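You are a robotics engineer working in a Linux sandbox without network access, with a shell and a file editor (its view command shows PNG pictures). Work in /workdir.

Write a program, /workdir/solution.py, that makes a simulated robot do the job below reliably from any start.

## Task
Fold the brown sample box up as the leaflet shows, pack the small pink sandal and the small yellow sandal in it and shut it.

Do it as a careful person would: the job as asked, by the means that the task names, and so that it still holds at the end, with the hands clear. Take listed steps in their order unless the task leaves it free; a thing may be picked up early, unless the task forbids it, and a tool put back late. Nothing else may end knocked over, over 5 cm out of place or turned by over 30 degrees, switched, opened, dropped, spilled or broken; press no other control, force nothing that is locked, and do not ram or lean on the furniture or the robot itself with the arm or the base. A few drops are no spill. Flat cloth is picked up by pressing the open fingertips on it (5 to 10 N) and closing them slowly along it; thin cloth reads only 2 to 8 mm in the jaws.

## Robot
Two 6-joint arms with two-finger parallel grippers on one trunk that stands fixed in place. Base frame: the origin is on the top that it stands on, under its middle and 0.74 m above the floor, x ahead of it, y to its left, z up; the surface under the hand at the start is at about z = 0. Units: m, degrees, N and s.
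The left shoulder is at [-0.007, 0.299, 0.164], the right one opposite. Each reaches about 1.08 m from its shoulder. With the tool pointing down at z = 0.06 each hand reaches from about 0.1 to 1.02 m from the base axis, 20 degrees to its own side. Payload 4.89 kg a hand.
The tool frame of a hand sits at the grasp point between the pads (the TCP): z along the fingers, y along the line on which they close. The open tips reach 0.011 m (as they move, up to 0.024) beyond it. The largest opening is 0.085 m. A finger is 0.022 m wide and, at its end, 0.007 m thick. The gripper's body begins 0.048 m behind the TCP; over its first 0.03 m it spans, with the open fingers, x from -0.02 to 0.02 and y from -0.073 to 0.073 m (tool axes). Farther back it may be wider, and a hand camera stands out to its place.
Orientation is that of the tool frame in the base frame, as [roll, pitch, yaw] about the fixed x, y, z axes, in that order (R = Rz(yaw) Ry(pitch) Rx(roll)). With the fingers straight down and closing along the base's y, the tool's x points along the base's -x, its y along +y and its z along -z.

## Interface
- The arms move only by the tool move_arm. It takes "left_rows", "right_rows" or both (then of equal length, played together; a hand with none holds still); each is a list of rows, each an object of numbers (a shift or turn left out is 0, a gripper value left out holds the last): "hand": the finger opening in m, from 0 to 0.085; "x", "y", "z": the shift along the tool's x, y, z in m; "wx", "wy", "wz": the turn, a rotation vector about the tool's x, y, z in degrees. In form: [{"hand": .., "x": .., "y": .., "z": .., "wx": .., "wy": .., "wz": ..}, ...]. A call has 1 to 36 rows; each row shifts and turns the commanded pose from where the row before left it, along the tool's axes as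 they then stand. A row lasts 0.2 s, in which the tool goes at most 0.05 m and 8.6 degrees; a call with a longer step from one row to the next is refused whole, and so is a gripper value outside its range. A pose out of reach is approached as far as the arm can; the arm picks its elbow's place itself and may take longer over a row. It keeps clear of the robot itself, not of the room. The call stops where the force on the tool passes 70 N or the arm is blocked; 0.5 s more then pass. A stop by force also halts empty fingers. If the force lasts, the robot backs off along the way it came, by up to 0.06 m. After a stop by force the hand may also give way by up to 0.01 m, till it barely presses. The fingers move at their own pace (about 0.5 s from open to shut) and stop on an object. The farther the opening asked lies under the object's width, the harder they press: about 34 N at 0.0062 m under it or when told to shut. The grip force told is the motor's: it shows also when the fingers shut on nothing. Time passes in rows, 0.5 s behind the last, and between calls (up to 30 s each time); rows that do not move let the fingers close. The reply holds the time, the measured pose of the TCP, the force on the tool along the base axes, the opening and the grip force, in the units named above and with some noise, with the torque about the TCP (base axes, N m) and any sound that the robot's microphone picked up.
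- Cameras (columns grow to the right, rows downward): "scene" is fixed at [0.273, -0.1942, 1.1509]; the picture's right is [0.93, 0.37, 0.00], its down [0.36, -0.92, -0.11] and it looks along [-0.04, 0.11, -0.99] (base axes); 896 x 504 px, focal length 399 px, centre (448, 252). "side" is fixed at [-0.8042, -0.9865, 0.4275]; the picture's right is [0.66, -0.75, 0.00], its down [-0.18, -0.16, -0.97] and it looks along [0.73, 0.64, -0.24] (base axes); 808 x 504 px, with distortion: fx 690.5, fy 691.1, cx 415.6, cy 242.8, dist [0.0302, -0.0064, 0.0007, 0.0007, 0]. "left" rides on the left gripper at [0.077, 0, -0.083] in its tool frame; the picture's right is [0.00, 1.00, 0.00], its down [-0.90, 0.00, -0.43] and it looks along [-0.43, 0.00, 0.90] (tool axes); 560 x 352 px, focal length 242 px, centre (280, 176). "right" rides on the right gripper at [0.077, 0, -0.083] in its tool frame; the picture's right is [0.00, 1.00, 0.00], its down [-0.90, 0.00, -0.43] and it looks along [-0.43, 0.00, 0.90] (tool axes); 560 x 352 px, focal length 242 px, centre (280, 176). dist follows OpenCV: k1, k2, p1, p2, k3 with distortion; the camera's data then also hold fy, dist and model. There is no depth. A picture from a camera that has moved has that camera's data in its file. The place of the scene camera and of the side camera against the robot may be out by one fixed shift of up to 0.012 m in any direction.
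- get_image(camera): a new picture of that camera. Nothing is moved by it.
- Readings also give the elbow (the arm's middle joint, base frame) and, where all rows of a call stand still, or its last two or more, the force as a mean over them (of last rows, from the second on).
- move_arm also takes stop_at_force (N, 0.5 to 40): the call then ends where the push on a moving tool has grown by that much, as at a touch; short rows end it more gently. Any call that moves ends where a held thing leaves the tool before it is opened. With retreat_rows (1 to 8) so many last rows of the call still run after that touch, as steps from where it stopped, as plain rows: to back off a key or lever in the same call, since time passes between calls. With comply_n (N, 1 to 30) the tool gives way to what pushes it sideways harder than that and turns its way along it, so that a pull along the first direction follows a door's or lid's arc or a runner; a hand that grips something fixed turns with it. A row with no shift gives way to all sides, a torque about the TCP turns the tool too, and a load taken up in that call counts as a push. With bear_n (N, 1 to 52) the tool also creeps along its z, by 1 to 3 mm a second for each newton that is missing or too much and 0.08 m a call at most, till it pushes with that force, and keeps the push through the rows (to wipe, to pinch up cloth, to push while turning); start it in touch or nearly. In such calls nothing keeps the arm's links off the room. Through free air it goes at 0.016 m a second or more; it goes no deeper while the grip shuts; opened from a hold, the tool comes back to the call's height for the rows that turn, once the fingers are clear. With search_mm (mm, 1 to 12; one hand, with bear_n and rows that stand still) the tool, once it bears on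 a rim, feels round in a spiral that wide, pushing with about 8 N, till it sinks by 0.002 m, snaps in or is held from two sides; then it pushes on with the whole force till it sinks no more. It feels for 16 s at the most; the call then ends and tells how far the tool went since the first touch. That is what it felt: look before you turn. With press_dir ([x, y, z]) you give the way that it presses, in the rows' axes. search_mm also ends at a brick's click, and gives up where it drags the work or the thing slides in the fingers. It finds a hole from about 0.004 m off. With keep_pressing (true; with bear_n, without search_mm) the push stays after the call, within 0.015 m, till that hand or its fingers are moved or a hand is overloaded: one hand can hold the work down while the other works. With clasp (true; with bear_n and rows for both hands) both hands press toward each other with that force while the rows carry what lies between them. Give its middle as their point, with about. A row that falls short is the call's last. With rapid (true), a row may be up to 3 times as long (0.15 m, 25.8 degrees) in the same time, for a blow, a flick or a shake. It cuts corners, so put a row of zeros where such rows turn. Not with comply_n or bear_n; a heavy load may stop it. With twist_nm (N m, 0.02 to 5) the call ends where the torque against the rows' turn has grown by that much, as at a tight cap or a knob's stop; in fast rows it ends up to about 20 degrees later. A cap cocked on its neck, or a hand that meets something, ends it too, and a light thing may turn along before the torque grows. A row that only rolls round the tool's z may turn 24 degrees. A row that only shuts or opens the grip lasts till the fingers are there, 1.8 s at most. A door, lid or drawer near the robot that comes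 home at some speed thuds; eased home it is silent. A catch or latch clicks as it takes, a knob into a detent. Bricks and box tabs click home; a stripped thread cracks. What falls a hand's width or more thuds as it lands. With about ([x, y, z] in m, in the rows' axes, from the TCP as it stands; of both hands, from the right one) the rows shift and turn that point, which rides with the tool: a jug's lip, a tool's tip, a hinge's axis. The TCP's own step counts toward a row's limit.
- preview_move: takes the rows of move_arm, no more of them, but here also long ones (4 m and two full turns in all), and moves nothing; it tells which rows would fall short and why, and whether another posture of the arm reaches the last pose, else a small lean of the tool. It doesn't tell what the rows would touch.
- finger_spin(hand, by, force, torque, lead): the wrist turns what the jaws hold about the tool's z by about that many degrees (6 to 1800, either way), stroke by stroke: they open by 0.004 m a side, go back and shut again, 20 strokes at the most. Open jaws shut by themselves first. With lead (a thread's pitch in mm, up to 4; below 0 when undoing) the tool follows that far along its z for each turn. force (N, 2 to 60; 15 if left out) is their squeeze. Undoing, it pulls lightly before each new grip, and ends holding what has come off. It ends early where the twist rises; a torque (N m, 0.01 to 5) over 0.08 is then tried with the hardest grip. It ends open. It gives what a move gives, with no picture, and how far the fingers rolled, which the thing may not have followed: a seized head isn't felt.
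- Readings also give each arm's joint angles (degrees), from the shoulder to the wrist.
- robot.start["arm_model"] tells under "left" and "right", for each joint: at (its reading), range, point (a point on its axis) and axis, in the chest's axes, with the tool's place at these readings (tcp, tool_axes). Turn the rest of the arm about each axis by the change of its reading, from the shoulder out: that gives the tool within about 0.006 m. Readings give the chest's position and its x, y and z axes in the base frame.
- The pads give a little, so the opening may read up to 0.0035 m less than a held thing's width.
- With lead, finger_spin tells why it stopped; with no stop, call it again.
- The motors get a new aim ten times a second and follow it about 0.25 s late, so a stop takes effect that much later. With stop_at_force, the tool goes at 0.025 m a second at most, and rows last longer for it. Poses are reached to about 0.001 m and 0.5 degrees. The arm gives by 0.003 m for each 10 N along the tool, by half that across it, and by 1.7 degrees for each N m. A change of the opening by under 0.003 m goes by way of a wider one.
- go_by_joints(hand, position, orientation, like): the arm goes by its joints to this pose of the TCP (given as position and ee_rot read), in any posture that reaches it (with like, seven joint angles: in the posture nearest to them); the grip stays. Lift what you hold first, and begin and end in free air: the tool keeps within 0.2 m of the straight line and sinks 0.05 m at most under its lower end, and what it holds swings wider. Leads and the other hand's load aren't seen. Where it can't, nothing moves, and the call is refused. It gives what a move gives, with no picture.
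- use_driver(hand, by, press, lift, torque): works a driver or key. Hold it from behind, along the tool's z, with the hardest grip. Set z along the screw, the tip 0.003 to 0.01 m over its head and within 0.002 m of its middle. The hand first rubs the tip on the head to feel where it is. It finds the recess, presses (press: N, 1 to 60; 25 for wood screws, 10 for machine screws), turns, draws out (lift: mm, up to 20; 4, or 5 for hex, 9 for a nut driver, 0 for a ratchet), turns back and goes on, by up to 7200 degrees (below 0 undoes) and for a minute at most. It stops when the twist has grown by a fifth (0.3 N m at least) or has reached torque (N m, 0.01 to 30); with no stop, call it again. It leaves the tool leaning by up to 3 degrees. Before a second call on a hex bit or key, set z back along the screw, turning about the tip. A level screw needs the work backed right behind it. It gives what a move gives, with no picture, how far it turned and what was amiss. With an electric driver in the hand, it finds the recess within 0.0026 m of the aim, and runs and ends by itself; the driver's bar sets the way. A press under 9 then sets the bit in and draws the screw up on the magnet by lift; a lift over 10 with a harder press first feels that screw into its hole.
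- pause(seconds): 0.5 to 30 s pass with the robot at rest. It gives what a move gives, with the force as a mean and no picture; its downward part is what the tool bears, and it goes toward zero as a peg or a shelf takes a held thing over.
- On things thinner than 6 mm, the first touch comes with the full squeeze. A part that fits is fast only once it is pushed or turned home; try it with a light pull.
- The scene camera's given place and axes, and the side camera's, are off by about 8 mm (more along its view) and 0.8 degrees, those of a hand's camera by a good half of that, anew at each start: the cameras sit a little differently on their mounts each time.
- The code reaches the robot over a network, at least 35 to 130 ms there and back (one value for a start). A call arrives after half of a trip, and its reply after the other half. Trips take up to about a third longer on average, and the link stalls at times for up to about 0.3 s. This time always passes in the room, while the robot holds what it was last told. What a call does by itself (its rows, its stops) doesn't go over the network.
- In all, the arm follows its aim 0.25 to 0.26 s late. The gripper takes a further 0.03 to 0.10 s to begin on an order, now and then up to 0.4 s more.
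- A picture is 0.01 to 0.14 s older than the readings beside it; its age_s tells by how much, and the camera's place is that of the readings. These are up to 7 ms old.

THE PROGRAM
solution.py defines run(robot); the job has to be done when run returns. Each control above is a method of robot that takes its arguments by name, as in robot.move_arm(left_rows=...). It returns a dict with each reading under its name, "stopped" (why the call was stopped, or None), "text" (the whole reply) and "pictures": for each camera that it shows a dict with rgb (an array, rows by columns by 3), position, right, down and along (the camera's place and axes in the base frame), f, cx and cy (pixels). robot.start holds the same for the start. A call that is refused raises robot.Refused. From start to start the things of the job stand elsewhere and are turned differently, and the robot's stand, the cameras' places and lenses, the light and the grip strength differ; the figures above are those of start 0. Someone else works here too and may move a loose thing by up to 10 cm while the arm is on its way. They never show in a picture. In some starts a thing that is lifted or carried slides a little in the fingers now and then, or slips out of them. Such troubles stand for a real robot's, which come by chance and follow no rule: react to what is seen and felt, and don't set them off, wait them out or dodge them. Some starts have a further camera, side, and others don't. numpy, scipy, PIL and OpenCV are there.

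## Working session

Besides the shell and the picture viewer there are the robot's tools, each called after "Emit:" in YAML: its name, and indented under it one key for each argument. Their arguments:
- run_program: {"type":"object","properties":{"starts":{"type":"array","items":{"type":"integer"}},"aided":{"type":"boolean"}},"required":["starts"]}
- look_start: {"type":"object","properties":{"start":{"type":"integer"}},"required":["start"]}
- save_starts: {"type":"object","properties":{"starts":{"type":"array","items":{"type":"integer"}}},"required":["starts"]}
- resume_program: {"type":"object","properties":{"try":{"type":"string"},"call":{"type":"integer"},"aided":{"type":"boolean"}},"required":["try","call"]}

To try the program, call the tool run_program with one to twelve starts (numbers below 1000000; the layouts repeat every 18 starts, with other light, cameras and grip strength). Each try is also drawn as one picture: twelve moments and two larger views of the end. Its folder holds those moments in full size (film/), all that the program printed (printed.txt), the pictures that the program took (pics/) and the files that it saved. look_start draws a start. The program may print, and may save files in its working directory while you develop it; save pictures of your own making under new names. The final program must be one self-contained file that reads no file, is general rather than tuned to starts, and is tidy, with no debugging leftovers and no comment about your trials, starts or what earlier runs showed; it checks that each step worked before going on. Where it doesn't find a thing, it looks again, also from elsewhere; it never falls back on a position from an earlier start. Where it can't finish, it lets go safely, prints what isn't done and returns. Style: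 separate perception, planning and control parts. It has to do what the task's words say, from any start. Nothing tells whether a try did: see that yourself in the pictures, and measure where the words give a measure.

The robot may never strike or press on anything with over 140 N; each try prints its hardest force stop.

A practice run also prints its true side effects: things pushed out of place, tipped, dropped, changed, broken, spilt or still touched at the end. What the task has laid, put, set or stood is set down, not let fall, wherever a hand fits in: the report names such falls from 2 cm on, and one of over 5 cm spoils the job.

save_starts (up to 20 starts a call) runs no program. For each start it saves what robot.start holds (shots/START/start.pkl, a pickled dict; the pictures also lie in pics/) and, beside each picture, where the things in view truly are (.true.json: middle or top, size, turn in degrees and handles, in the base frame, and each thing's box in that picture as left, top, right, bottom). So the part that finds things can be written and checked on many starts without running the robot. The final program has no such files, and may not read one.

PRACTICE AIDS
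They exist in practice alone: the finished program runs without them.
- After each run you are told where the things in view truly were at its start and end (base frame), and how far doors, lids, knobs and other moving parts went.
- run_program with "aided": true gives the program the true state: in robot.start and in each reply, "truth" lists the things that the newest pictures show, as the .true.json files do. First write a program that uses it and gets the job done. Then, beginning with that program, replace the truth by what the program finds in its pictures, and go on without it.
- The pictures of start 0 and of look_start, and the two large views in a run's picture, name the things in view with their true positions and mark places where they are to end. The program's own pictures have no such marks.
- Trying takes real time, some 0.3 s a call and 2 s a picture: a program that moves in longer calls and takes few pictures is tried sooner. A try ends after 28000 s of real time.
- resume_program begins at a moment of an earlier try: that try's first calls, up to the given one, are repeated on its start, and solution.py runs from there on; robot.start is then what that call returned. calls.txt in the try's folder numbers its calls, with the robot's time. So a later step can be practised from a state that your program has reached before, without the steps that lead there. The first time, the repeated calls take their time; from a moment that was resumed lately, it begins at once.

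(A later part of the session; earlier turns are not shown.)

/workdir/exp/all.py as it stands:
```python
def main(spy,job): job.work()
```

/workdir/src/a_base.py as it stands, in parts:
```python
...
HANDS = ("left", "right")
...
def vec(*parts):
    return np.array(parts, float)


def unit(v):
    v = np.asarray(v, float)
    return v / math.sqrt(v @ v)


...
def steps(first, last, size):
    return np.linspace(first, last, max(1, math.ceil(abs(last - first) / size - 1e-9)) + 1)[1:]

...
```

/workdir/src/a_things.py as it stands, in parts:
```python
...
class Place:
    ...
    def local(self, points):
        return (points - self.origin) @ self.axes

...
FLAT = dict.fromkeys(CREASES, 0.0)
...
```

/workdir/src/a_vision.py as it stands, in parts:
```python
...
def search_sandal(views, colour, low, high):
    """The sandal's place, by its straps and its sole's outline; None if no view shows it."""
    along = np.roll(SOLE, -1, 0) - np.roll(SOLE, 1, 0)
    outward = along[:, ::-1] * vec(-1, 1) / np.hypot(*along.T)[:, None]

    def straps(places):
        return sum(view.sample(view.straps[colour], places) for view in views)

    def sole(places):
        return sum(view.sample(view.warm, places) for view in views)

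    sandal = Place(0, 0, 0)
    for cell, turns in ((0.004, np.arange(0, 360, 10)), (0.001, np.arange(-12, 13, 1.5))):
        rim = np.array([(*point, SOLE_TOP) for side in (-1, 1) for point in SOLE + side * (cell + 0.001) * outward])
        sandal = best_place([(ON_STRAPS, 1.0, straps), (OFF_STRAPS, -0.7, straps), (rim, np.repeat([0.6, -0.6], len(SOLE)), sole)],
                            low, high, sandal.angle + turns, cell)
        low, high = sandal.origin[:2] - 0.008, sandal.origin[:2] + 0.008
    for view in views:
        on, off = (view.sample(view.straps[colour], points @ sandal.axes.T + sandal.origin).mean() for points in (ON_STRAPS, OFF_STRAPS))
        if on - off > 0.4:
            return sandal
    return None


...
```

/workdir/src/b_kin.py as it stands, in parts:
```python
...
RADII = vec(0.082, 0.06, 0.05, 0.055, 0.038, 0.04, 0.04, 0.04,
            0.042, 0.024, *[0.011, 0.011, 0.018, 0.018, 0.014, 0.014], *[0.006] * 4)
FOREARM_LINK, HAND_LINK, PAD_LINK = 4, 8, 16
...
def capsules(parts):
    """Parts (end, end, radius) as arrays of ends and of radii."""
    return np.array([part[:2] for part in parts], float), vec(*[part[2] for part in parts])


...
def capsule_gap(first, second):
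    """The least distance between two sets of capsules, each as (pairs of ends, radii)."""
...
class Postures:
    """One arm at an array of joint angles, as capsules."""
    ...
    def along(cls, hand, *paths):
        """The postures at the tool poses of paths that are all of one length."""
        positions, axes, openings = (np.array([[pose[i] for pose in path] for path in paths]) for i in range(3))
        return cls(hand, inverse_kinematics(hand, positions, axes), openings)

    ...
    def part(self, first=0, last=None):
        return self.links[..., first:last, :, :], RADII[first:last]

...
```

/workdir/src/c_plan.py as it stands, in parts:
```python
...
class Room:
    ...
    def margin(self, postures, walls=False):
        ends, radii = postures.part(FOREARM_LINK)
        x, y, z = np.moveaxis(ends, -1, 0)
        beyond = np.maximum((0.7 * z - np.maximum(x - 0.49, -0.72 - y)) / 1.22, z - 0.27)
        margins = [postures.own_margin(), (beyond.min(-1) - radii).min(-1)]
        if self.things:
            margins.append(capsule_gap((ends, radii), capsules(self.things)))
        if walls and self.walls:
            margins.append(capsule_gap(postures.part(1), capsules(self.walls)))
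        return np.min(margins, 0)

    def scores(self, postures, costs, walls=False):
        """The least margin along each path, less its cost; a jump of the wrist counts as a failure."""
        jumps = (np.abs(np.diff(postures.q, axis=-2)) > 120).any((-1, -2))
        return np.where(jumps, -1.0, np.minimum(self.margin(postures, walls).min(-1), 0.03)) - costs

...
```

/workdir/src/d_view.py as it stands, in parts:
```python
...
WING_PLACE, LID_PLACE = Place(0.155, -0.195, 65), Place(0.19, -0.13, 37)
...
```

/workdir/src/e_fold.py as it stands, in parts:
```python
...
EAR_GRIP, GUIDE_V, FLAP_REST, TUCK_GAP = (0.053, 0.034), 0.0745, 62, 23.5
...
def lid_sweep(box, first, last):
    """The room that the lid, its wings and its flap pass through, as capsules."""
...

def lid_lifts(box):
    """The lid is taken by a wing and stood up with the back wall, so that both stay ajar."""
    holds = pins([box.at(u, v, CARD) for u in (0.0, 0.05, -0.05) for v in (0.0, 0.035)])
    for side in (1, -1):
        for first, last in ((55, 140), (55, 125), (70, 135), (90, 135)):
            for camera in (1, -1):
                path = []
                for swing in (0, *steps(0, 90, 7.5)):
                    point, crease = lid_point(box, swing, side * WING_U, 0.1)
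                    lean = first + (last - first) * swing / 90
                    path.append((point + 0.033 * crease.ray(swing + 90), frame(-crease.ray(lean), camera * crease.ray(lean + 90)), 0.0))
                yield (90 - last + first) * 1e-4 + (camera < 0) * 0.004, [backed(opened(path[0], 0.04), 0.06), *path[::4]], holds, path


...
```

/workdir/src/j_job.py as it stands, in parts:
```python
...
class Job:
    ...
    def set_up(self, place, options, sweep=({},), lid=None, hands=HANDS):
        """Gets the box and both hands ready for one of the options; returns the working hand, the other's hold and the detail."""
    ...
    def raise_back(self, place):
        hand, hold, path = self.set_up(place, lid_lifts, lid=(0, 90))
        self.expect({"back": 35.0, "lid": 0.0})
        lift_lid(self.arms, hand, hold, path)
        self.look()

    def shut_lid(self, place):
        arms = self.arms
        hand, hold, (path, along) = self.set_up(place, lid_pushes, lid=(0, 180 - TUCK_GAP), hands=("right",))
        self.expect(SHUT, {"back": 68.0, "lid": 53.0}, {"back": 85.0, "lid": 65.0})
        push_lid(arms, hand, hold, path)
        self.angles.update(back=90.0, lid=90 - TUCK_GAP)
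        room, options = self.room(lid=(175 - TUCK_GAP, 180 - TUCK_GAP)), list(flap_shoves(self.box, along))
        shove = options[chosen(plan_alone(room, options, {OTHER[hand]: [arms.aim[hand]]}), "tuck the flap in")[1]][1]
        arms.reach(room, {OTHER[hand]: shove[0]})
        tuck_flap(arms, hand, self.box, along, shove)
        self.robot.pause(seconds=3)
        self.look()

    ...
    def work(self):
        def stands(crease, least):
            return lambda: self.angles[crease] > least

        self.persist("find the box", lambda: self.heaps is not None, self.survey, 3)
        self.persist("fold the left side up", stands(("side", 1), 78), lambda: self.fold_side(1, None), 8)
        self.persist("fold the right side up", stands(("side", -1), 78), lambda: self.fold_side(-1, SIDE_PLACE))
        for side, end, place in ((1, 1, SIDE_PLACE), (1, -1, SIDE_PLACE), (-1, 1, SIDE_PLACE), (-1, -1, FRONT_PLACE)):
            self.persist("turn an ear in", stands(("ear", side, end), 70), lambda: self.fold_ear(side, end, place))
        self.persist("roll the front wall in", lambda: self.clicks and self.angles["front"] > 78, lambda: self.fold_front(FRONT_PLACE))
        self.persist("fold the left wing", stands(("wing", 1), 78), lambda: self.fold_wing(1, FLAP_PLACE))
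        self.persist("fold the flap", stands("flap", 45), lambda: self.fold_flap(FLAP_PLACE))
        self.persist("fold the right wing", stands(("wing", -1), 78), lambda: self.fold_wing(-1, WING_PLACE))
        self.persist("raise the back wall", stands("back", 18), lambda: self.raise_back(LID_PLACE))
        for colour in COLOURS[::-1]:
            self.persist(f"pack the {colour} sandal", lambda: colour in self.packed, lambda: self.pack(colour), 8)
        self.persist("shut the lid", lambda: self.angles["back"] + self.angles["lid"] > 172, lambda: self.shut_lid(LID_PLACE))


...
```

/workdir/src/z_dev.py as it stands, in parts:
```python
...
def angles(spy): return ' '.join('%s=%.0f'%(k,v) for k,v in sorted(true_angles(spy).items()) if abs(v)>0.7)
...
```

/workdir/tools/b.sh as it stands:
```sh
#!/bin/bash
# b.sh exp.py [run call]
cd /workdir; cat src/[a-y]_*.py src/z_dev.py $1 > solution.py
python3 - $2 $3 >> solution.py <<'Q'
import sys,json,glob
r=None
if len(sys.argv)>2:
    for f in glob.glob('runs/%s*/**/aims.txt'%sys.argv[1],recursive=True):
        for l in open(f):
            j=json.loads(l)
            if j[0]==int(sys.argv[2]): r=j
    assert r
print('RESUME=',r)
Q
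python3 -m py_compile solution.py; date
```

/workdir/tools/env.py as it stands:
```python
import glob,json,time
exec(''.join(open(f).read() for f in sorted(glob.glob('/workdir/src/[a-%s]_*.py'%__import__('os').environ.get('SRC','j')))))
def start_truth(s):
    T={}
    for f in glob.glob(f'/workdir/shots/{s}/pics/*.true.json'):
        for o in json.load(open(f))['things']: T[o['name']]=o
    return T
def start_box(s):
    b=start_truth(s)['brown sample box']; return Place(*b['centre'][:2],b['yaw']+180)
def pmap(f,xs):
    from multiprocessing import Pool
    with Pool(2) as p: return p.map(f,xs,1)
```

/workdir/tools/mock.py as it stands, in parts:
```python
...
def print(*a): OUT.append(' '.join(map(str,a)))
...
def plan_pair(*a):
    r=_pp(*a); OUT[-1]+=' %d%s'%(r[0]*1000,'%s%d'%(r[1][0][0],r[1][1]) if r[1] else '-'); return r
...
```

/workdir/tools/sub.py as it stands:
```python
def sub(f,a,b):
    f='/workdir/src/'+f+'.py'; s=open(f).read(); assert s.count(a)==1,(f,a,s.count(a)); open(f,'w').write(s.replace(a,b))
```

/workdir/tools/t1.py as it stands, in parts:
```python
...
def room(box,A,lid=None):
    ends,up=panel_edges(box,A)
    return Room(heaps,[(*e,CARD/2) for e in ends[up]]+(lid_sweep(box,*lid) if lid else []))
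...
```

```bash
cd /workdir; ls runs/066_start0 runs/066_start0/film; ls runs/066_start0/pics | tail -30 | tr '\n' ' '; grep -n "bw=9[0-9]\|bw=8[0-9]" -B6 $(ls -d runs/05[6-9]* runs/06[0-2]* | xargs -I{} find {} -name log.txt) | cut -c1-220 | head -40
```

```text
runs/066_start0:
aims.txt
calls.txt
film
film.png
log.txt
pics
printed.txt
solution.py

runs/066_start0/film:
00_323s.png
01_374s.png
02_389s.png
03_430s.png
04_460s.png
05_478s.png
06_509s.png
07_543s.png
08_571s.png
09_608s.png
10_629s.png
11_664s.png
391_left.json 391_left.png 392_right.json 392_right.png 395_right.json 395_right.png 396_scene.json 396_scene.png 398_scene.json 398_scene.png 399_left.json 399_left.png 400_right.json 400_right.png 407_scene.json 407_scene.png 408_left.json 408_left.png 409_right.json 409_right.png 411_left.json 411_left.png 412_scene.json 412_scene.png 430_scene.json 430_scene.png 431_left.json 431_left.png 432_right.json 432_right.png runs/056_start0/log.txt-109-behind #256 r aim [ -25. -343.   48.] err [ 2.5 -1.8 -1.8] F [ 1.  -0.1 -0.3] w 0.0 box [ 1. -1.  2.] 0  fw=90 iw=98 lbe=94 lfe=90 llw=92 ls=90 lid=-1 lf=68 rfe=90 rlw=93 wt=82
runs/056_start0/log.txt-110-push #257 r aim [ -25. -299.   74.] err [ 1.5 -4.1 -2.5] F [-0.3  0.3  0.2] w 0.0 box [ 1. -1.  2.] 0  bw=22 fw=90 iw=98 lbe=94 lfe=90 llw=92 ls=90 lid=-1 lf=68 rfe=90 rlw=93 wt=82
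runs/056_start0/log.txt-111-push #258 r aim [ -25. -274.  124.] err [ 1.4 -3.7 -1.5] F [-0.2  0.2  0. ] w 0.0 box [ 1. -1.  2.] 0  bw=35 fw=90 iw=98 lbe=94 lfe=90 llw=92 ls=90 lid=1 lf=68 rfe=90 rlw=93 wt=82
runs/056_start0/log.txt-112-push #259 r aim [ -25. -237.  165.] err [ 1.5 -3.4 -1.9] F [ 0.8 -0.2  0.1] w 0.0 box [ 1. -1.  2.] 0  bw=47 fw=90 iw=98 lbe=94 lfe=90 llw=92 ls=90 lid=4 lf=68 rfe=90 rlw=103 wt=82
runs/056_start0/log.txt-113-push #260 r aim [ -25. -192.  197.] err [-1.2 -5.  -1.9] F [-0.5 -0.2  0.3] w 0.0 box [ 1. -1.  2.] 0  bw=60 fw=90 iw=98 lbe=94 lfe=90 llw=92 ls=90 lid=6 lf=68 rfe=90 rlw=94 wt=82
runs/056_start0/log.txt-114-push #261 r aim [ -25. -140.  216.] err [-0.7 -4.1 -1.5] F [ 0.6 -1.1 -0.1] w 0.0 box [ 1. -1.  2.] 0  bw=72 fw=90 iw=98 lbe=94 lfe=90 llw=92 ls=90 lid=8 lf=68 rfe=90 rlw=93 wt=82
runs/056_start0/log.txt:115:push #262 r aim [-25. -92. 213.] err [-4.4 -2.1 -2. ] F [ 0.1 -1.6  0.3] w 0.0 box [ 1. -1.  2.] 0  bw=84 fw=90 iw=98 lbe=94 lfe=90 llw=92 ls=90 lid=10 lf=68 rfe=90 rlw=93 wt=82
runs/056_start0/log.txt:116:push #263 r aim [-25. -60. 201.] err [-4.1 -2.7 -0.5] F [-0.1 -1.   0.2] w 0.0 box [ 1. -1.  2.] 0  bw=90 fw=90 iw=98 lfe=90 llw=92 ls=90 lid=16 lf=68 rbe=90 rfe=90 rlw=93 wt=82
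runs/056_start0/log.txt:117:push #264 r aim [-25. -31. 184.] err [-4.2 -1.  -2.1] F [ 0.6 -0.5 -0.5] w 0.0 box [ 1. -1.  2.] 0  bw=90 fw=90 iw=98 lfe=90 llw=92 ls=90 lid=32 lf=68 rbe=90 rlw=93 rs=89 wt=82
runs/056_start0/log.txt:118:push #265 r aim [-25.  -5. 165.] err [-1.3 -3.6 -3.1] F [-0.4 -0.5  0. ] w 0.0 box [ 1. -1.  2.] 0  bw=90 fw=90 iw=98 lfe=90 llw=92 ls=90 lid=46 lf=68 rbe=90 rlw=93 rs=89 wt=82
runs/056_start0/log.txt:119:push #266 r aim [-25.   6. 155.] err [-2.2 -3.6 -2. ] F [-3.6 -5.4  5. ] w 0.0 box [-0.  1.  2.] -1  bw=90 fw=90 iw=98 lfe=90 llw=92 ls=90 lid=53 lf=67 rfe=90 rlw=93 rs=89 wt=82
runs/056_start0/log.txt:120:alone #268 r aim [-25.   6. 155.] err [-1.3 -2.6 -2.7] F [ 0.1 -0.6 -0.9] w 0.0 box [0. 2. 2.] -2  bw=90 fw=90 iw=98 llw=92 ls=90 lid=53 lf=56 rbe=90 rfe=90 rlw=93 rs=89 wt=82
runs/056_start0/log.txt:121:tuck #269 r aim [-25.  12. 129.] err [ 1.3 -2.7 -2.3] F [ 0.3 -0.8  1.1] w 0.0 box [-1.  4.  2.] -2  bw=90 fw=90 iw=98 lfe=90 llw=92 lid=66 lf=56 rbe=90 rfe=90 rlw=93 rs=89 wt=82
runs/056_start0/log.txt:122:tuck #270 r aim [-25.  31. 137.] err [ 1.8 -2.4 -2.1] F [-0.9 -0.4  0.7] w 40.0 box [-0. 16.  2.] -3  bw=90 fw=90 iw=98 lfe=90 llw=92 lid=63 lf=56 rbe=90 rfe=90 rlw=93 rs=89 wt=82
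runs/056_start0/log.txt:123:tuck #271 r aim [-25.  56. 138.] err [ 2.1 -3.1 -1.4] F [ 1.2 -0.4  0.3] w 85.1 box [ 1. 35.  2.] -5  bw=90 fw=90 iw=98 lfe=90 llw=92 lid=56 lf=56 rbe=90 rfe=90 rlw=93 rs=89 wt=82
runs/056_start0/log.txt:124:tuck #272 r aim [-25.  67. 114.] err [ 2.2 -3.3 -0.2] F [-0.1 -0.1  1.8] w 85.1 box [ 1. 29.  1.] -4  bw=87 fw=90 iw=98 lfe=90 llw=92 lid=78 lf=66 rbe=89 rfe=90 rlw=93 rs=89 wt=82
runs/056_start0/log.txt:125:tuck #273 r aim [-25.  62. 118.] err [ 2.2 -4.   0.2] F [0.3 0.8 1.2] w 72.4 box [ 3. 15.  2.] -3  bw=86 fw=90 iw=98 lfe=90 llw=92 lid=77 lf=67 rbe=89 rfe=90 rlw=93 rs=89 wt=82
runs/056_start0/log.txt-126-tuck #274 r aim [-25.  58. 119.] err [ 2.4 -4.2 -0.1] F [0.2 0.4 0.9] w 61.5 box [5. 3. 2.] -1  fw=90 iw=98 lfe=90 llw=92 ls=90 lid=77 lf=69 rbe=89 rfe=90 rlw=93 rs=89 wt=82
runs/056_start0/log.txt-127-tuck #275 r aim [-25.  54. 120.] err [ 2.1 -2.7  0. ] F [-0.9  0.4  1.1] w 48.8 box [  7. -10.   2.] 0  fw=90 iw=98 lfe=90 llw=92 ls=90 lid=77 lf=71 rbe=89 rfe=90 rlw=93 rs=89 wt=82
runs/056_start0/log.txt-128-tuck #276 r aim [-25.  58. 108.] err [ 3.5 -1.7  0.5] F [ 0.8  0.3 -0.3] w 47.6 box [  7. -11.   2.] 0  fw=90 iw=98 lfe=90 llw=92 ls=90 lid=78 lf=73 rbe=89 rfe=90 rlw=93 rs=89 wt=82
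runs/056_start0/log.txt-129-tuck #277 r aim [-25.  60.  98.] err [ 2.4 -2.3  0.1] F [-0.4  1.   1.3] w 45.3 box [  7. -12.   2.] 0  fw=90 iw=98 lfe=90 llw=92 ls=90 lid=82 lf=69 rbe=89 rfe=90 rlw=93 rs=89 wt=81
runs/056_start0/log.txt-130-home #278 r aim [-25.  62. 102.] err [ 0.7 -2.9 -1.1] F [ 0.1 -0.4  0.6] w 60.0 box [  7. -12.   2.] 0  fw=90 iw=98 lfe=90 llw=92 ls=90 lid=79 lf=69 rbe=90 rfe=90 rlw=93 rs=89 wt=81
runs/056_start0/log.txt:131:home #279 r aim [-25.  54. 113.] err [ 2.1 -2.9 -1.4] F [ 0.6 -0.4  0.9] w 60.0 box [  6. -13.   2.] 0  bw=90 fw=90 iw=98 lfe=90 llw=92 ls=90 lid=79 lf=69 rfe=90 rlw=93 rs=89 wt=81
runs/056_start0/log.txt:132:home #280 r aim [-25.  36. 113.] err [ 0.9 -2.8 -2.4] F [ 1.  -0.2 -0.2] w 25.2 box [  6. -13.   2.] 0  bw=90 fw=90 iw=98 lfe=90 llw=92 lid=80 lf=68 rbe=90 rfe=90 rlw=93 rs=89 wt=81
runs/056_start0/log.txt:133:home #281 r aim [-25.  46.  85.] err [ 2.3 -2.2  3.1] F [ 1.7  1.  15.4] w 26.4 box [  6. -13.   2.] 0  bw=90 fw=90 iw=98 lfe=90 llw=92 ls=90 lid=88 lf=8 rfe=90 rlw=93 rs=89 wt=81
runs/056_start0/log.txt:134:press #282 r aim [-25.  46.  81.] err [ 2.1 -2.5  4.2] F [ 0.6 -0.6 16.6] w 25.5 box [  6. -13.   2.] 0  bw=90 fw=90 iw=98 lfe=90 llw=92 ls=90 lid=90 lf=-35 rfe=90 rlw=93 rs=89 wt=81
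--
runs/057_start0/log.txt-13-push #252 r aim [ -50. -272.  126.] err [ 0.9  2.9 -2. ] F [ 0.4 -0.6 -0.7] w 0.3 box [0. 0. 2.] 0  bw=36 fw=90 iw=90 lbe=94 lfe=90 llw=92 ls=90 lid=2 lf=80 rfe=90 rlw=94 wt=90
runs/057_start0/log.txt-14-push #253 r aim [ -50. -233.  169.] err [ 1.3  3.4 -0.9] F [-0.1 -0.3  0.4] w 0.3 box [0. 0. 2.] 0  bw=49 fw=90 iw=90 lbe=94 lfe=90 llw=92 ls=90 lid=5 lf=80 rfe=90 rlw=106 wt=90
runs/057_start0/log.txt-15-push #254 r aim [ -50. -185.  200.] err [ 0.8  2.8 -2. ] F [-0.6 -0.5 -0.2] w 0.3 box [0. 0. 2.] 0  fw=90 iw=90 lbe=94 lfe=90 llw=92 ls=90 lid=7 lf=80 rbe=88 rfe=90 rlw=96 wt=90
runs/057_start0/log.txt-16-push #255 r aim [ -50. -130.  217.] err [ 0.4  3.1 -1. ] F [-0.6 -1.1  0.2] w 0.3 box [0. 0. 2.] -1  fw=90 iw=90 lbe=94 lfe=90 llw=92 ls=90 lid=9 lf=80 rbe=89 rfe=90 rlw=93 wt=90
runs/057_start0/log.txt-17-push #256 r aim [-50. -83. 210.] err [1.  0.6 0.8] F [ 0.3  0.6 -0.6] w 0.3 box [0. 0. 2.] -1  fw=90 iw=90 lbe=94 lfe=90 llw=92 ls=90 lid=9 lf=80 rbe=90 rfe=90 rlw=93 wt=90
runs/057_start0/log.txt-18-push #257 r aim [-50. -52. 194.] err [ 0.6  0.1 -0.2] F [ 0.2 -0.5 -0.1] w 0.3 box [0. 0. 2.] -1  fw=90 iw=90 lbe=94 lfe=90 llw=92 ls=90 lid=21 lf=81 rbe=90 rfe=90 rlw=93 wt=90
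runs/057_start0/log.txt:19:push #258 r aim [-50. -24. 175.] err [ 0.4  1.6 -0.9] F [-0.6  0.4  1.3] w 0.3 box [0. 0. 2.] -1  bw=90 fw=90 iw=90 lfe=90 llw=92 ls=90 lid=37 lf=81 rbe=90 rlw=93 rs=89 wt=90
runs/057_start0/log.txt:20:push #259 r aim [-50. -12. 165.] err [ 1.1  0.7 -0.3] F [-2.  -1.   0.6] w 0.3 box [-1.  1.  2.] -1  bw=90 fw=90 iw=90 lfe=90 llw=92 ls=90 lid=44 lf=81 rbe=90 rlw=93 rs=89 wt=90
runs/057_start0/log.txt:21:alone #261 r aim [-50. -12. 165.] err [ 1.2  0.8 -0.4] F [ 0.5 -0.9  0.8] w 0.3 box [-1.  4.  2.] -2  bw=90 fw=90 iw=90 lbe=94 llw=92 lid=43 lf=81 rbe=90 rfe=90 rlw=93 rs=89 wt=90
runs/057_start0/log.txt:22:home #262 r aim [-50.   0. 155.] err [-2.1  2.2 -0.8] F [ 0.1 -0.4  0.7] w 0.3 box [-4. 13.  2.] -4  bw=90 fw=90 iw=90 lbe=94 llw=92 lid=48 lf=81 rbe=90 rfe=90 rlw=93 rs=89 wt=90
runs/057_start0/log.txt:23:home #263 r aim [-50.  11. 144.] err [-2.   1.8  0.6] F [ 0.4 -0.3  0.9] w 0.3 box [-4. 18.  2.] -4  bw=90 fw=90 iw=90 lbe=94 llw=92 lid=54 lf=81 rbe=90 rfe=90 rlw=93 rs=89 wt=90
runs/057_start0/log.txt:24:home #264 r aim [-50.  18. 130.] err [-2.3  2.7 -0.6] F [0.5 0.3 1.7] w 0.3 box [-3. 19.  2.] -4  bw=90 fw=90 iw=90 lbe=94 llw=92 lid=63 lf=81 rbe=90 rfe=90 rlw=93 rs=89 wt=90
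runs/057_start0/log.txt:25:home #265 r aim [-50.  23. 115.] err [-1.3  1.9 -1.4] F [-0.8  1.1  0.7] w 0.3 box [-3. 19.  2.] -5  bw=90 fw=90 iw=90 lfe=90 llw=92 lid=72 lf=81 rbe=90 rfe=90 rlw=93 rs=89 wt=90
```

View /workdir/runs/066_start0/film.png

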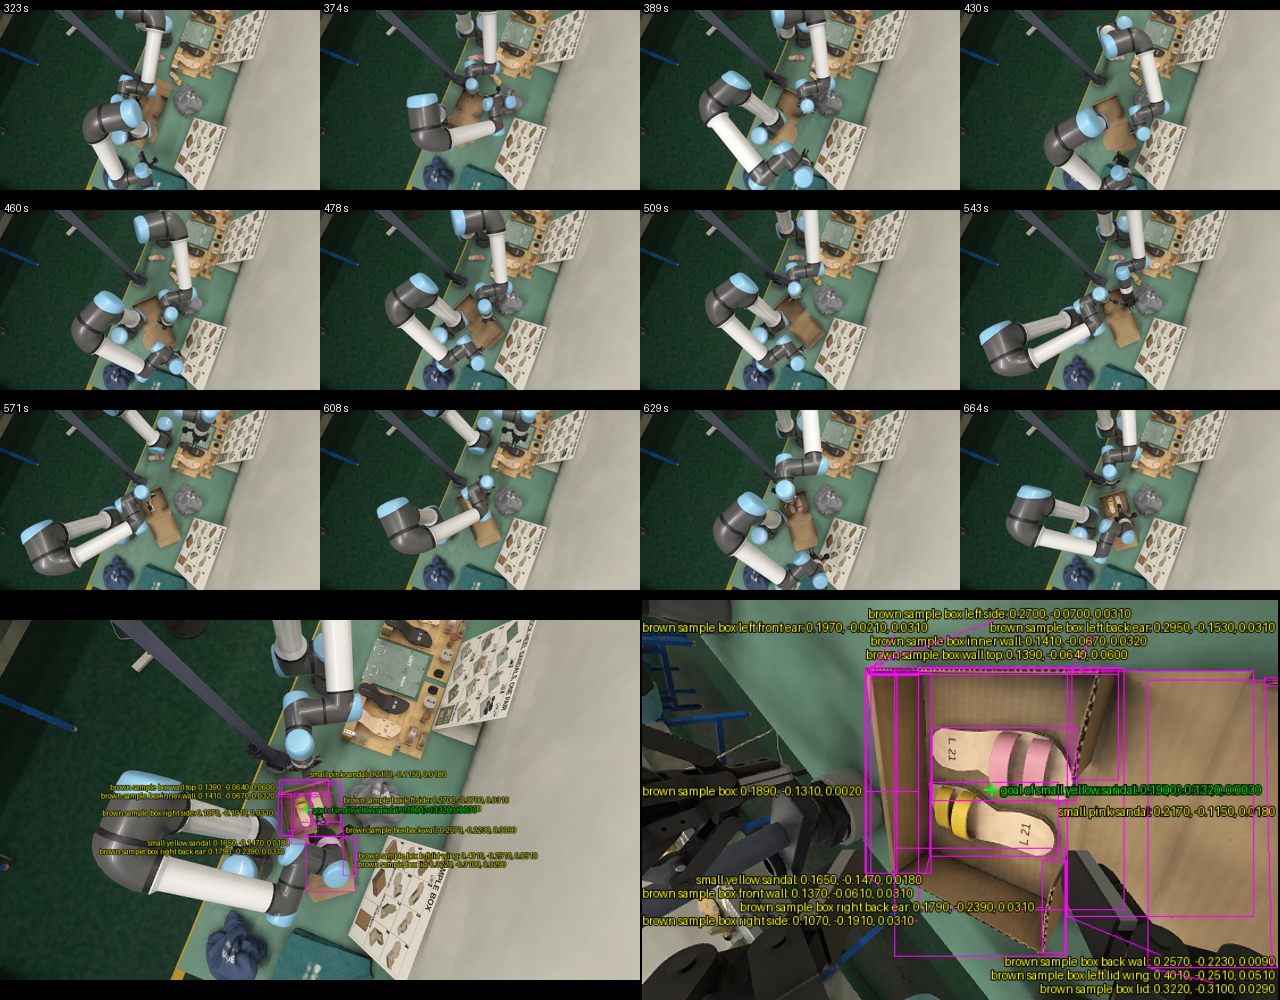

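```bash
cd /workdir; grep -n "^31[0]\b\|^30[789]\b" runs/066_start0/calls.txt | cut -c1-300; cat > tools/t3.py <<'E'
exec(open('/workdir/tools/t1.py').read().split('A=dict')[0])
A=dict(FLAT); A.update({('side',1):90,('side',-1):90,('ear',1,1):90,('ear',1,-1):90,('ear',-1,1):90,('ear',-1,-1):90})
A.update({'front':90,'top':85,'inner':95,('wing',1):90,('wing',-1):90,'flap':62})
B=LID_PLACE; R=room(B,A,(0,90)); O=list(lid_lifts(B))
hp=O[4][2][680][1]; print(B.local(hp[0]),hp[1].round(2))
q=Postures.along('right',[hp]); print(q.q.round()); L=q.links[0,0]
for i in range(10): print(i,(B.local(L[i])*1000).round().tolist(),RADII[i])
for sw in (40,50,55,60,65,70,80,90):
    W=lid_sweep(B,sw,sw)[:5]
    print(sw,[[int(1000*capsule_gap((L[i:i+1],RADII[i:i+1]),capsules([w]))) for w in W] for i in (2,4,5,6,7)],(B.local(np.array(W[1][:2]))*1000).round().tolist())
E
python3 tools/t3.py; grep -n "hold #" -A4 runs/06[012]*/log.txt | cut -c1-200 | head -30
```

```text
307:307 530.5 s move_arm
308:308 531.5 s move_arm
309:309 533.3 s move_arm
310:310 536.5 s move_arm
[-0.05        0.035       0.02721678] [[ 1.  0.  0.]
 [ 0. -1.  0.]
 [ 0.  0. -1.]]
[[[  50.  -10.  153.  143.   90. -130.]]]
0 [[-278.0, -153.0, 4.0], [-278.0, -153.0, 154.0]] 0.082
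1 [[-287.0, -116.0, 164.0], [-313.0, 1.0, 164.0]] 0.06
2 [[-308.0, -19.0, 164.0], [-374.0, -33.0, 558.0]] 0.05
3 [[-353.0, -143.0, 583.0], [-380.0, -25.0, 583.0]] 0.055
4 [[-343.0, -161.0, 575.0], [-120.0, -111.0, 269.0]] 0.038
5 [[-116.0, -130.0, 269.0], [-146.0, 6.0, 269.0]] 0.04
6 [[-157.0, 11.0, 269.0], [-40.0, 37.0, 269.0]] 0.04
7 [[-50.0, 35.0, 289.0], [-50.0, 35.0, 209.0]] 0.04
8 [[-50.0, 35.0, 177.0], [-50.0, 35.0, 127.0]] 0.042
9 [[19.0, -7.0, 117.0], [9.0, -20.0, 117.0]] 0.024
40 [[269, 270, 230, 373, 197], [153, 119, 164, 216, 101], [136, 100, 155, 204, 86], [259, 235, 233, 232, 183], [255, 237, 206, 207, 165]] [[-78.0, -246.0, 192.0], [78.0, -246.0, 192.0]]
50 [[249, 249, 218, 367, 186], [115, 78, 146, 200, 69], [98, 59, 138, 190, 56], [224, 195, 212, 214, 162], [223, 201, 187, 190, 144]] [[-78.0, -211.0, 216.0], [78.0, -211.0, 216.0]]
55 [[239, 239, 212, 364, 181], [97, 58, 137, 194, 54], [80, 40, 131, 185, 43], [206, 175, 202, 204, 149], [207, 182, 177, 182, 134]] [[-78.0, -192.0, 226.0], [78.0, -192.0, 226.0]]
60 [[230, 229, 206, 362, 177], [78, 40, 130, 189, 42], [62, 22, 124, 181, 34], [188, 155, 193, 193, 134], [190, 163, 166, 174, 124]] [[-78.0, -172.0, 234.0], [78.0, -172.0, 234.0]]
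65 [[220, 219, 201, 359, 173], [60, 23, 124, 186, 34], [45, 7, 119, 180, 29], [169, 134, 183, 180, 118], [172, 142, 156, 166, 113]] [[-78.0, -152.0, 241.0], [78.0, -152.0, 241.0]]
70 [[211, 210, 196, 357, 169], [44, 10, 118, 185, 30], [30, 0, 115, 180, 28], [151, 113, 174, 167, 102], [155, 121, 146, 157, 101]] [[-78.0, -131.0, 246.0], [78.0, -131.0, 246.0]]
80 [[195, 196, 187, 354, 162], [18, 9, 112, 188, 38], [12, 5, 110, 185, 30], [113, 71, 157, 145, 73], [118, 78, 127, 138, 74]] [[-78.0, -88.0, 249.0], [78.0, -88.0, 249.0]]
90 [[181, 188, 179, 352, 158], [17, 39, 111, 197, 62], [13, 15, 109, 194, 38], [77, 31, 142, 129, 52], [80, 36, 109, 121, 45]] [[-78.0, -45.0, 246.0], [78.0, -45.0, 246.0]]
runs/061_start0/log.txt:2:hold #231 l aim [-1.  4. 12.] err [ 0.8  1.5 16.3] F [ 4.3  0.8 34.3] w 0.0 box [-1. -1.  1.] 0  fw=90 iw=98 lbe=94 lfe=90 llw=92 ls=90 lf=70 rbe=87 rs=89 wt=81
runs/061_start0/log.txt-3-grip #233 r aim [  97. -245.   34.] err [-2.4  0.7  2.5] F [ 2.9 -0.6  0.4] w 2.9 box [-1. -0.  1.] -1  fw=90 iw=98 lbe=94 lfe=90 llw=91 ls=90 lf=70 rbe=87 rs=89 wt=81
runs/061_start0/log.txt-4-up #234 r aim [  97. -208.  109.] err [-2.5 -0.5  1.4] F [ 2.  -8.4  1.1] w 3.1 box [-1. -0.  1.] -1  bw=31 fw=90 iw=98 lbe=94 lfe=90 llw=91 ls=90 lid=-2 lf=70 rbe=87 rs=89 w
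runs/061_start0/log.txt-5-up #235 r aim [  97. -139.  154.] err [-2.6 -0.1  3.4] F [ 3.5 -3.7 -1.9] w 3.1 box [-1. -0.  1.] -1  bw=64 fw=90 iw=98 lbe=94 lfe=90 llw=91 ls=90 lid=-7 lf=70 rbe=88 rs=89 w
runs/061_start0/log.txt-6-up #236 r aim [ 97. -56. 160.] err [-3.  -1.1  4.1] F [ 6.4 -3.8  4.4] w 3.1 box [-1. -0.  1.] -1  bw=90 fw=90 iw=98 lbe=94 lfe=90 llw=91 ls=90 lid=-2 lf=70 rbe=90 rs=89 wt=8
--
runs/061_start0/log.txt:13:hold #256 l aim [98. 81. 71.] err [0.7 0.1 9.9] F [-0.5  1.6 22.9] w 0.0 box [4. 6. 2.] 4  bw=33 fw=90 iw=98 lbe=94 lfe=90 llw=90 ls=90 lid=-2 lf=70 rlw=93 wt=81
runs/061_start0/log.txt-14-push #258 r aim [  25. -276.  128.] err [ 1.7 -3.8 -1.1] F [ 0.2 -1.3  1.4] w 0.0 box [4. 6. 2.] 4  bw=37 fw=90 iw=98 lbe=94 lfe=90 llw=90 ls=90 lf=71 rlw=93 rs=89 wt=81
runs/061_start0/log.txt-15-push #259 r aim [  25. -199.  190.] err [ 1.6 -0.7 -1.5] F [ 0.5 -0.3  0.4] w 0.0 box [4. 6. 2.] 4  bw=59 fw=90 iw=98 lbe=94 lfe=90 llw=90 ls=90 lid=2 lf=71 rbe=87 rlw=93 wt
runs/061_start0/log.txt-16-push #260 r aim [  25. -112.  211.] err [ 1.9 -4.3 -2.3] F [-0.7 -1.5 -0.2] w 0.0 box [4. 6. 2.] 4  bw=81 fw=90 iw=98 lbe=94 lfe=90 llw=90 ls=90 lid=5 lf=71 rbe=89 rlw=93 wt
runs/061_start0/log.txt-17-push #261 r aim [ 25. -55. 191.] err [ 1.  -4.  -0.6] F [-0.1 -1.3  1. ] w 0.0 box [4. 6. 2.] 4  bw=90 fw=90 iw=98 lbe=94 lfe=90 llw=90 ls=90 lid=18 lf=71 rbe=90 rlw=93 wt=8
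--
runs/062_start0/log.txt:2:hold #245 l aim [98. 81. 77.] err [ 1.6 -2.4  9. ] F [-0.9  0.8 23.5] w 0.0 box [0. 0. 2.] 0  fw=90 iw=98 lbe=94 lfe=90 llw=90 ls=90 lf=70 rlw=93 wt=81
runs/062_start0/log.txt-3-push #247 r aim [  25. -276.  128.] err [0.6 2.6 1.7] F [-0.1  0.2 -0.4] w 0.0 box [0. 0. 2.] 0  bw=41 fw=90 iw=98 lbe=94 lfe=90 llw=90 ls=90 lf=71 rlw=93 wt=81
runs/062_start0/log.txt-4-push #248 r aim [  25. -199.  190.] err [ 0.9  3.  -1.8] F [-0.1  0.3  0.4] w 0.0 box [0. 0. 2.] 0  bw=62 fw=90 iw=98 lbe=94 lfe=90 llw=90 ls=90 lid=2 lf=71 rlw=93 wt=81
runs/062_start0/log.txt-5-push #249 r aim [  25. -112.  211.] err [-1.2  3.1 -2.5] F [-0.6  0.2 -0.1] w 0.0 box [-1.  1.  2.] 0  bw=85 fw=90 iw=98 lbe=94 lfe=90 llw=90 ls=90 lid=5 lf=71 rbe=89 rlw=93 
runs/062_start0/log.txt-6-push #250 r aim [ 25. -55. 191.] err [-2.4  1.5  0.7] F [ 1.1 -1.3  1.1] w 0.0 box [-1.  1.  2.] 0  bw=90 fw=90 iw=98 lbe=94 lfe=90 llw=90 ls=90 lid=23 lf=71 rbe=90 rlw=93 wt
```

View /workdir/runs/066_start0/film/07_543s.png

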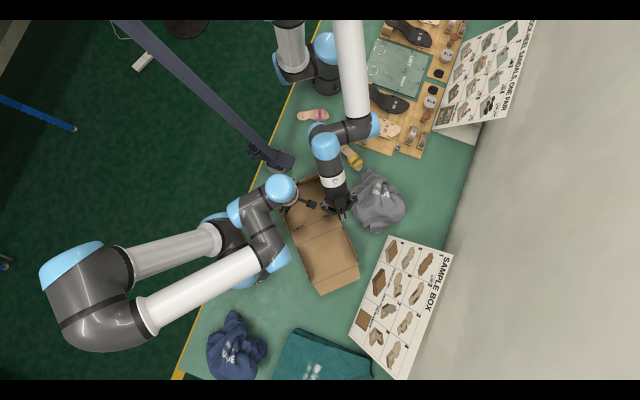

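```bash
cd /workdir; python3 - <<'E'
exec(open('tools/sub.py').read())
sub('c_plan','''            margins.append(capsule_gap(postures.part(1), capsules(self.walls)))''','''            margins += [capsule_gap(postures.part(1, HAND_LINK), capsules(self.walls)) - 0.025,
                        capsule_gap(postures.part(HAND_LINK), capsules(self.walls))]''')
sub('j_job','''        self.angles.update(back=90.0, lid=90 - TUCK_GAP)
''','')
sub('j_job','stands("back", 18)','stands("back", 27)')
sub('e_fold','''def lid_lifts(box):''','''def lid_lifts(box, ajar):''')
sub('e_fold','''for swing in (0, *steps(0, 90, 7.5)):''','''for swing in np.linspace(ajar, 90, 13):''')
sub('j_job','''self.set_up(place, lid_lifts, lid=(0, 90))''','''self.set_up(place, lambda box: lid_lifts(box, self.angles["back"] + 0.6 * self.angles["lid"]), lid=(0, 90))''')
sub('a_vision','''        if on - off > 0.4:''','''        if on - off > 0.4 and unit(view.position - sandal.origin)[2] > 0.6:''')
E
cat > tools/t3.py <<'E'
exec(open('/workdir/tools/t1.py').read().split('A=dict')[0])
A=dict(FLAT); A.update({('side',1):90,('side',-1):90,('ear',1,1):90,('ear',1,-1):90,('ear',-1,1):90,('ear',-1,-1):90})
A.update({'front':90,'top':85,'inner':95,('wing',1):90,('wing',-1):90,'flap':62})
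B=LID_PLACE; R=room(B,A,(0,90)); O=list(lid_lifts(B,0))
for h in HANDS:
    print(h,(R.scores(Postures.along(h,*[o[1] for o in O]),vec(*[o[0] for o in O]))*1000).round())
    sc,r=plan_pair(R,O,(h,)); print(sc,r)
    if r:
        hp=O[r[1]][2][r[2]][1]; print(B.local(hp[0]),hp[1][:,2].round(2))
        P=O[r[1]][3]
        print([int(1000*capsule_gap(Postures.along(h,[p]).part(1,HAND_LINK+2),capsules(lid_sweep(B,s,s))).min()) for p,s in zip(P,np.linspace(0,90,13))])
E
python3 tools/t3.py;  python3 tools/mock.py 0 3 6 13 > v/mock.txt; grep -A9 "raise the" v/mock.txt | cut -c1-200
```

```text
left [-1000. -1004. -1002. -1006.    28.   -30.    26.   -32. -1000. -1004.
 -1002. -1006. -1002. -1006.   -15.   -19.]
-0.005 None
right [  8. -28.  20.  -6.  10. -21.   8. -23. -59. -18. -57. -13. -62. -16.
 -55. -37.]
0.007084716645136574 ('right', 2, np.int64(103))
[-0.00061548  0.0043794   0.02922774] [ 0.4  -0.4  -0.83]
[22, 21, 21, 20, 19, 19, 18, 15, 13, 11, 8, 6, 4]
raise the back t380 7r2 {l9}
  carry (190,-130,37) 7r2 {r6l23}
pack the yello t414
  transfer (45,150,-150) 3 (('left', (0, 0, 0)), '(215,-111,127)') 4 0.0s {l33} {l11}
pack the pink  t435
  transfer (58,243,25) -35 None 2 0.1s
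  transfer (58,243,25) -5 (('left', (180, -34, 9)), '(45,150,0)') 24 0.1s {l12} {l4}
pack the pink  t451
  transfer (45,150,0) 0 (('left', (180, 0, 0)), '(163,-149,128)') 2 0.1s {l5} {l33}
shut the lid t471 3r13 3r13 {l14r12} {l13}
--
raise the back t378 7r2 {l9}
  carry (190,-130,37) 7r2 {r6l23}
pack the yello t411
  transfer (315,120,90) 3 (('right', (180, 0, 0)), '(164,-152,127)') 4 0.0s {l31r21} {r8}
pack the pink  t437
  transfer (102,170,-8) -35 None 2 0.1s
  transfer (102,170,-8) 5 (('left', (180, 17, 0)), '(45,165,-60)') 24 0.0s {l7} {l7}
pack the pink  t452
  transfer (45,165,-60) 0 (('right', (0, 17, 0)), '(216,-111,-53)') 2 0.1s {l9r7} {r8}
shut the lid t470 3r12 3r12 {r38l18} {l13}
--
raise the back t385 7r2 {l9}
  carry (190,-130,37) 7r2 {r6l23}
pack the yello t419
  transfer (300,135,-180) 3 (('left', (0, 0, 0)), '(221,-116,126)') 4 0.1s {l31} {l8}
pack the pink  t439
  transfer (73,209,-63) -1 (('left', (180, 17, 0)), '(166,-156,126)') 2 0.0s {l8} {l23}
shut the lid t457 4r12 4r12 {l14r14} {l12}
DONE t491 193 15s
== 13
find the box t0 {l10} {r9} {r12} {r12} {r49} {l13} {l12} {l34} {l8}
--
raise the back t394 7r2 {l9}
  carry (190,-130,37) 7r2 {r6l23}
pack the yello t427
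  transfer (375,135,30) 3 (('left', (180, 0, 0)), '(163,-153,127)') 4 0.0s {l35} {l36}
pack the pink  t454
  transfer (104,170,-73) 2 (('left', (0, 0, 0)), '(220,-115,126)') 2 0.0s {l47} {l22}
shut the lid t481 4r12 4r12 {r14l12} {l12}
DONE t515 197 13s
```

```bash
cd /workdir; sed -i 's/for colour in COLOURS\[::-1\]:/for colour in COLOURS:/' src/j_job.py; (python3 tools/mock.py > v/mock.txt; grep -A9 "raise the" v/mock.txt | grep "transfer\|Trouble\|FAIL" | cut -c1-120; grep -c DONE v/mock.txt)
```

```text
  transfer (58,243,25) -5 (('left', (0, -34, 9)), '(215,-111,-53)') 4 0.0s {l11} {l11}
  transfer (45,150,-150) 3 (('left', (180, 0, 0)), '(163,-151,128)') 2 0.0s {l12} {l12}
  transfer (107,219,37) -2 (('left', (180, -17, 9)), '(215,-111,-53)') 4 0.0s {l36} {l12}
  transfer (45,135,-180) 3 (('left', (180, 0, 0)), '(163,-151,128)') 2 0.0s {l18} {l9}
  transfer (132,197,99) -2 (('left', (180, -17, -9)), '(166,-155,-53)') 4 0.1s {l39} {l21}
  transfer (45,120,30) 3 (('left', (0, 0, 0)), '(219,-114,127)') 2 0.0s {l13} {l12}
  transfer (102,170,-8) 2 (('left', (0, 0, 9)), '(164,-152,128)') 4 0.0s {l7} {l19}
  transfer (315,120,90) 3 (('right', (180, 0, 0)), '(217,-114,-53)') 2 0.0s {l13r21} {r18}
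  transfer (38,195,5) 2 (('left', (0, 0, 9)), '(165,-153,126)') 4 0.0s {l8} {l16}
  transfer (315,120,90) 3 (('right', (180, 0, 0)), '(218,-116,-55)') 2 0.1s {l13r21} {r19}
  transfer (68,202,-75) 0 (('left', (0, 17, 0)), '(220,-114,125)') 4 0.1s {l44} {l20}
  transfer (300,120,-30) 3 (('right', (180, 0, 0)), '(163,-150,-55)') 2 0.0s {l11r8} {r8}
  transfer (73,209,-63) 0 (('left', (180, 17, 0)), '(162,-151,126)') 4 0.1s {l22} {l23}
  transfer (300,135,-180) 3 (('right', (180, 0, 0)), '(216,-114,-54)') 2 0.1s {l33r32} {r31}
  transfer (91,222,-2) -6 (('left', (0, 0, 9)), '(162,-151,126)') 4 0.1s {l8} {l17}
  transfer (45,135,-120) -5 (('left', (180, 0, 0)), '(216,-114,126)') 2 0.1s {l9} {l15}
  transfer (45,150,-150) 3 (('left', (0, 0, 0)), '(165,-155,127)') 4 0.0s {l33} {l12}
  transfer (300,120,-30) 3 (('right', (180, 0, 0)), '(217,-116,-53)') 2 0.0s {l13r8} {r7}
  transfer (45,150,-150) 3 (('left', (0, 0, 0)), '(165,-155,127)') 4 0.0s {l33} {l12}
  transfer (375,135,30) 3 (('right', (0, 0, 0)), '(217,-116,-53)') 2 0.0s {l13r33} {r11}
  transfer (20,171,-126) 3 (('left', (180, 0, 0)), '(163,-150,126)') 4 0.0s {l14} {l14}
  transfer (315,120,90) 3 (('right', (180, 0, 0)), '(214,-111,-54)') 2 0.1s {l33r21} {r19}
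  transfer (42,202,-178) 2 (('left', (180, 0, -9)), '(216,-110,126)') 4 0.0s {l8} {l8}
  transfer (150,150,0) 3 (('right', (0, 0, 0)), '(161,-150,-54)') 2 0.0s {l33r31} {r8}
  transfer (216,194,172) -35 None 4 0.0s
  transfer (216,194,172) -20 (('left', (180, 34, -18)), '(165,195,-90)') 24 0.0s {l8} {l14}
  transfer (165,195,-90) 3 (('left', (0, 0, 0)), '(219,-110,127)') 4 0.0s {l24} {l21}
  transfer (45,150,-150) 2 (('left', (180, 0, 0)), '(166,-151,127)') 2 0.0s {l13} {l12}
  transfer (104,170,-73) 3 (('left', (180, 0, 0)), '(165,-150,128)') 4 0.0s {l20} {l21}
  transfer (375,135,30) 3 (('right', (180, 0, 0)), '(219,-111,-53)') 2 0.0s {l32r13} {r11}
  transfer (53,178,76) 0 (('left', (180, -17, 0)), '(166,-155,-53)') 4 0.1s {l38} {l17}
  transfer (150,150,0) 3 (('right', (0, 0, 0)), '(217,-115,128)') 2 0.0s {l14r30} {r31}
  transfer (56,183,-45) 2 (('left', (0, 0, 9)), '(165,-154,126)') 4 0.1s {l7} {l22}
  transfer (375,135,30) 3 (('right', (180, 0, 0)), '(216,-114,-53)') 2 0.1s {l13r12} {r11}
  transfer (54,188,-176) 2 (('left', (180, 0, -9)), '(219,-111,127)') 4 0.0s {l8} {l8}
  transfer (150,135,0) 3 (('right', (180, 0, 0)), '(164,-153,127)') 2 0.1s {l33r10} {r17}
  transfer (59,162,145) 2 (('left', (180, 0, -9)), '(217,-112,127)') 4 0.0s {l7} {l8}
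  transfer (300,120,-30) 3 (('right', (180, 0, 0)), '(165,-153,-53)') 2 0.0s {l33r8} {r8}
18
```

```bash
cd /workdir; tools/b.sh exp/all.py
```

```text
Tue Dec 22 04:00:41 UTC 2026
```

Emit:
run_program:
  starts: [3]
  aided: true

```text
start 3: the program ran to its end; ended at 624 s after 364 calls; force stops 0; side effects: none; picture: runs/067_start3/film.png
truly, at the start (base frame, m): brown sample box middle [0.137, -0.218, 0.002], turned 159.0 degrees; small pink sandal middle [0.102, 0.17, 0.015], turned -8.0 degrees; brown sample box inside top [0.136, -0.22, 0.003], turned 159.0 degrees; small yellow sandal middle [0.138, 0.055, 0.015], turned -23.0 degrees; grey t-shirt middle [0.43, -0.019, 0.047]; blue t-shirt middle [0.125, -0.739, 0.047]; folded teal t-shirt middle [0.467, -0.724, 0.029], turned -89.0 degrees; folded teal t-shirt middle [0.484, -0.719, 0.009], turned -91.0 degrees; brown sample box left front ear middle [0.299, -0.159, 0.002], turned to -0.0 degrees (shut 90.0, open 0.0); jewel stud middle [0.438, 0.234, 0.022], turned 0.0 degrees; box leaflet middle [0.645, -0.304, 0.133], turned -92.0 degrees; brown sample box inner wall middle [0.201, -0.05, 0.002], turned to -0.0 degrees (shut 90.0, open 0.0); bent shank middle [0.257, 0.212, 0.035], turned 0.0 degrees; tall silver strap middle [0.47, 0.302, 0.034], turned 0.0 degrees; brown sample box wall top middle [0.189, -0.08, 0.002], turned to -0.0 degrees (shut 90.0, open 0.0); low glitter strap middle [0.524, 0.302, 0.025], turned 0.0 degrees
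truly, at the end (base frame, m): brown sample box middle [0.192, -0.131, 0.002], turned -144.0 degrees; small pink sandal middle [0.22, -0.113, 0.018], turned 128.0 degrees; brown sample box inside top [0.193, -0.132, 0.003], turned -144.0 degrees; small yellow sandal middle [0.167, -0.151, 0.018], turned -53.0 degrees; brown sample box wall top middle [0.142, -0.064, 0.06], turned to 81.5 degrees (shut 90.0, open 0.0); brown sample box lid middle [0.196, -0.137, 0.057], turned to 93.9 degrees (shut 90.0, open 0.0); brown sample box back wall middle [0.243, -0.202, 0.031], turned to 87.9 degrees (shut 90.0, open 0.0); brown sample box front wall middle [0.14, -0.061, 0.031], turned to 89.6 degrees (shut 90.0, open 0.0); brown sample box inner wall middle [0.144, -0.067, 0.032], turned to 97.7 degrees (shut 90.0, open 0.0); brown sample box left back ear middle [0.299, -0.156, 0.031], turned to 89.5 degrees (shut 90.0, open 0.0); brown sample box lid flap middle [0.147, -0.07, 0.03], turned to 86.0 degrees (shut 90.0, open 0.0); brown sample box left front ear middle [0.2, -0.021, 0.031], turned to 89.6 degrees (shut 90.0, open 0.0); brown sample box left lid wing middle [0.272, -0.077, 0.034], turned to 90.9 degrees (shut 90.0, open 0.0); brown sample box left side middle [0.273, -0.071, 0.031], turned to 90.0 degrees (shut 90.0, open 0.0); brown sample box right lid wing middle [0.117, -0.191, 0.034], turned to 92.5 degrees (shut 90.0, open 0.0); brown sample box right side middle [0.11, -0.191, 0.031], turned to 89.6 degrees (shut 90.0, open 0.0)
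truly, parts that move: brown sample box left front ear turns from 90 (shut) to 0 (open) degrees: -0 at the start, -78.8 to 160.7 on the way, 89.6 at the end; brown sample box inner wall turns from 90 (shut) to 0 (open) degrees: -0 at the start, -0 to 133.2 on the way, 97.7 at the end; brown sample box wall top turns from 90 (shut) to 0 (open) degrees: -0 at the start, -0.6 to 81.7 on the way, 81.5 at the end; brown sample box left lid wing turns from 90 (shut) to 0 (open) degrees: 0 at the start, 0 to 172 on the way, 90.9 at the end; brown sample box front wall turns from 90 (shut) to 0 (open) degrees: -0 at the start, -4.8 to 90.5 on the way, 89.6 at the end; brown sample box left side turns from 90 (shut) to 0 (open) degrees: 0 at the start, 0 to 162 on the way, 90 at the end; brown sample box back wall turns from 90 (shut) to 0 (open) degrees: -0 at the start, -3.6 to 90.5 on the way, 87.9 at the end; brown sample box right side turns from 90 (shut) to 0 (open) degrees: 0 at the start, 0 to 162.3 on the way, 89.6 at the end
```

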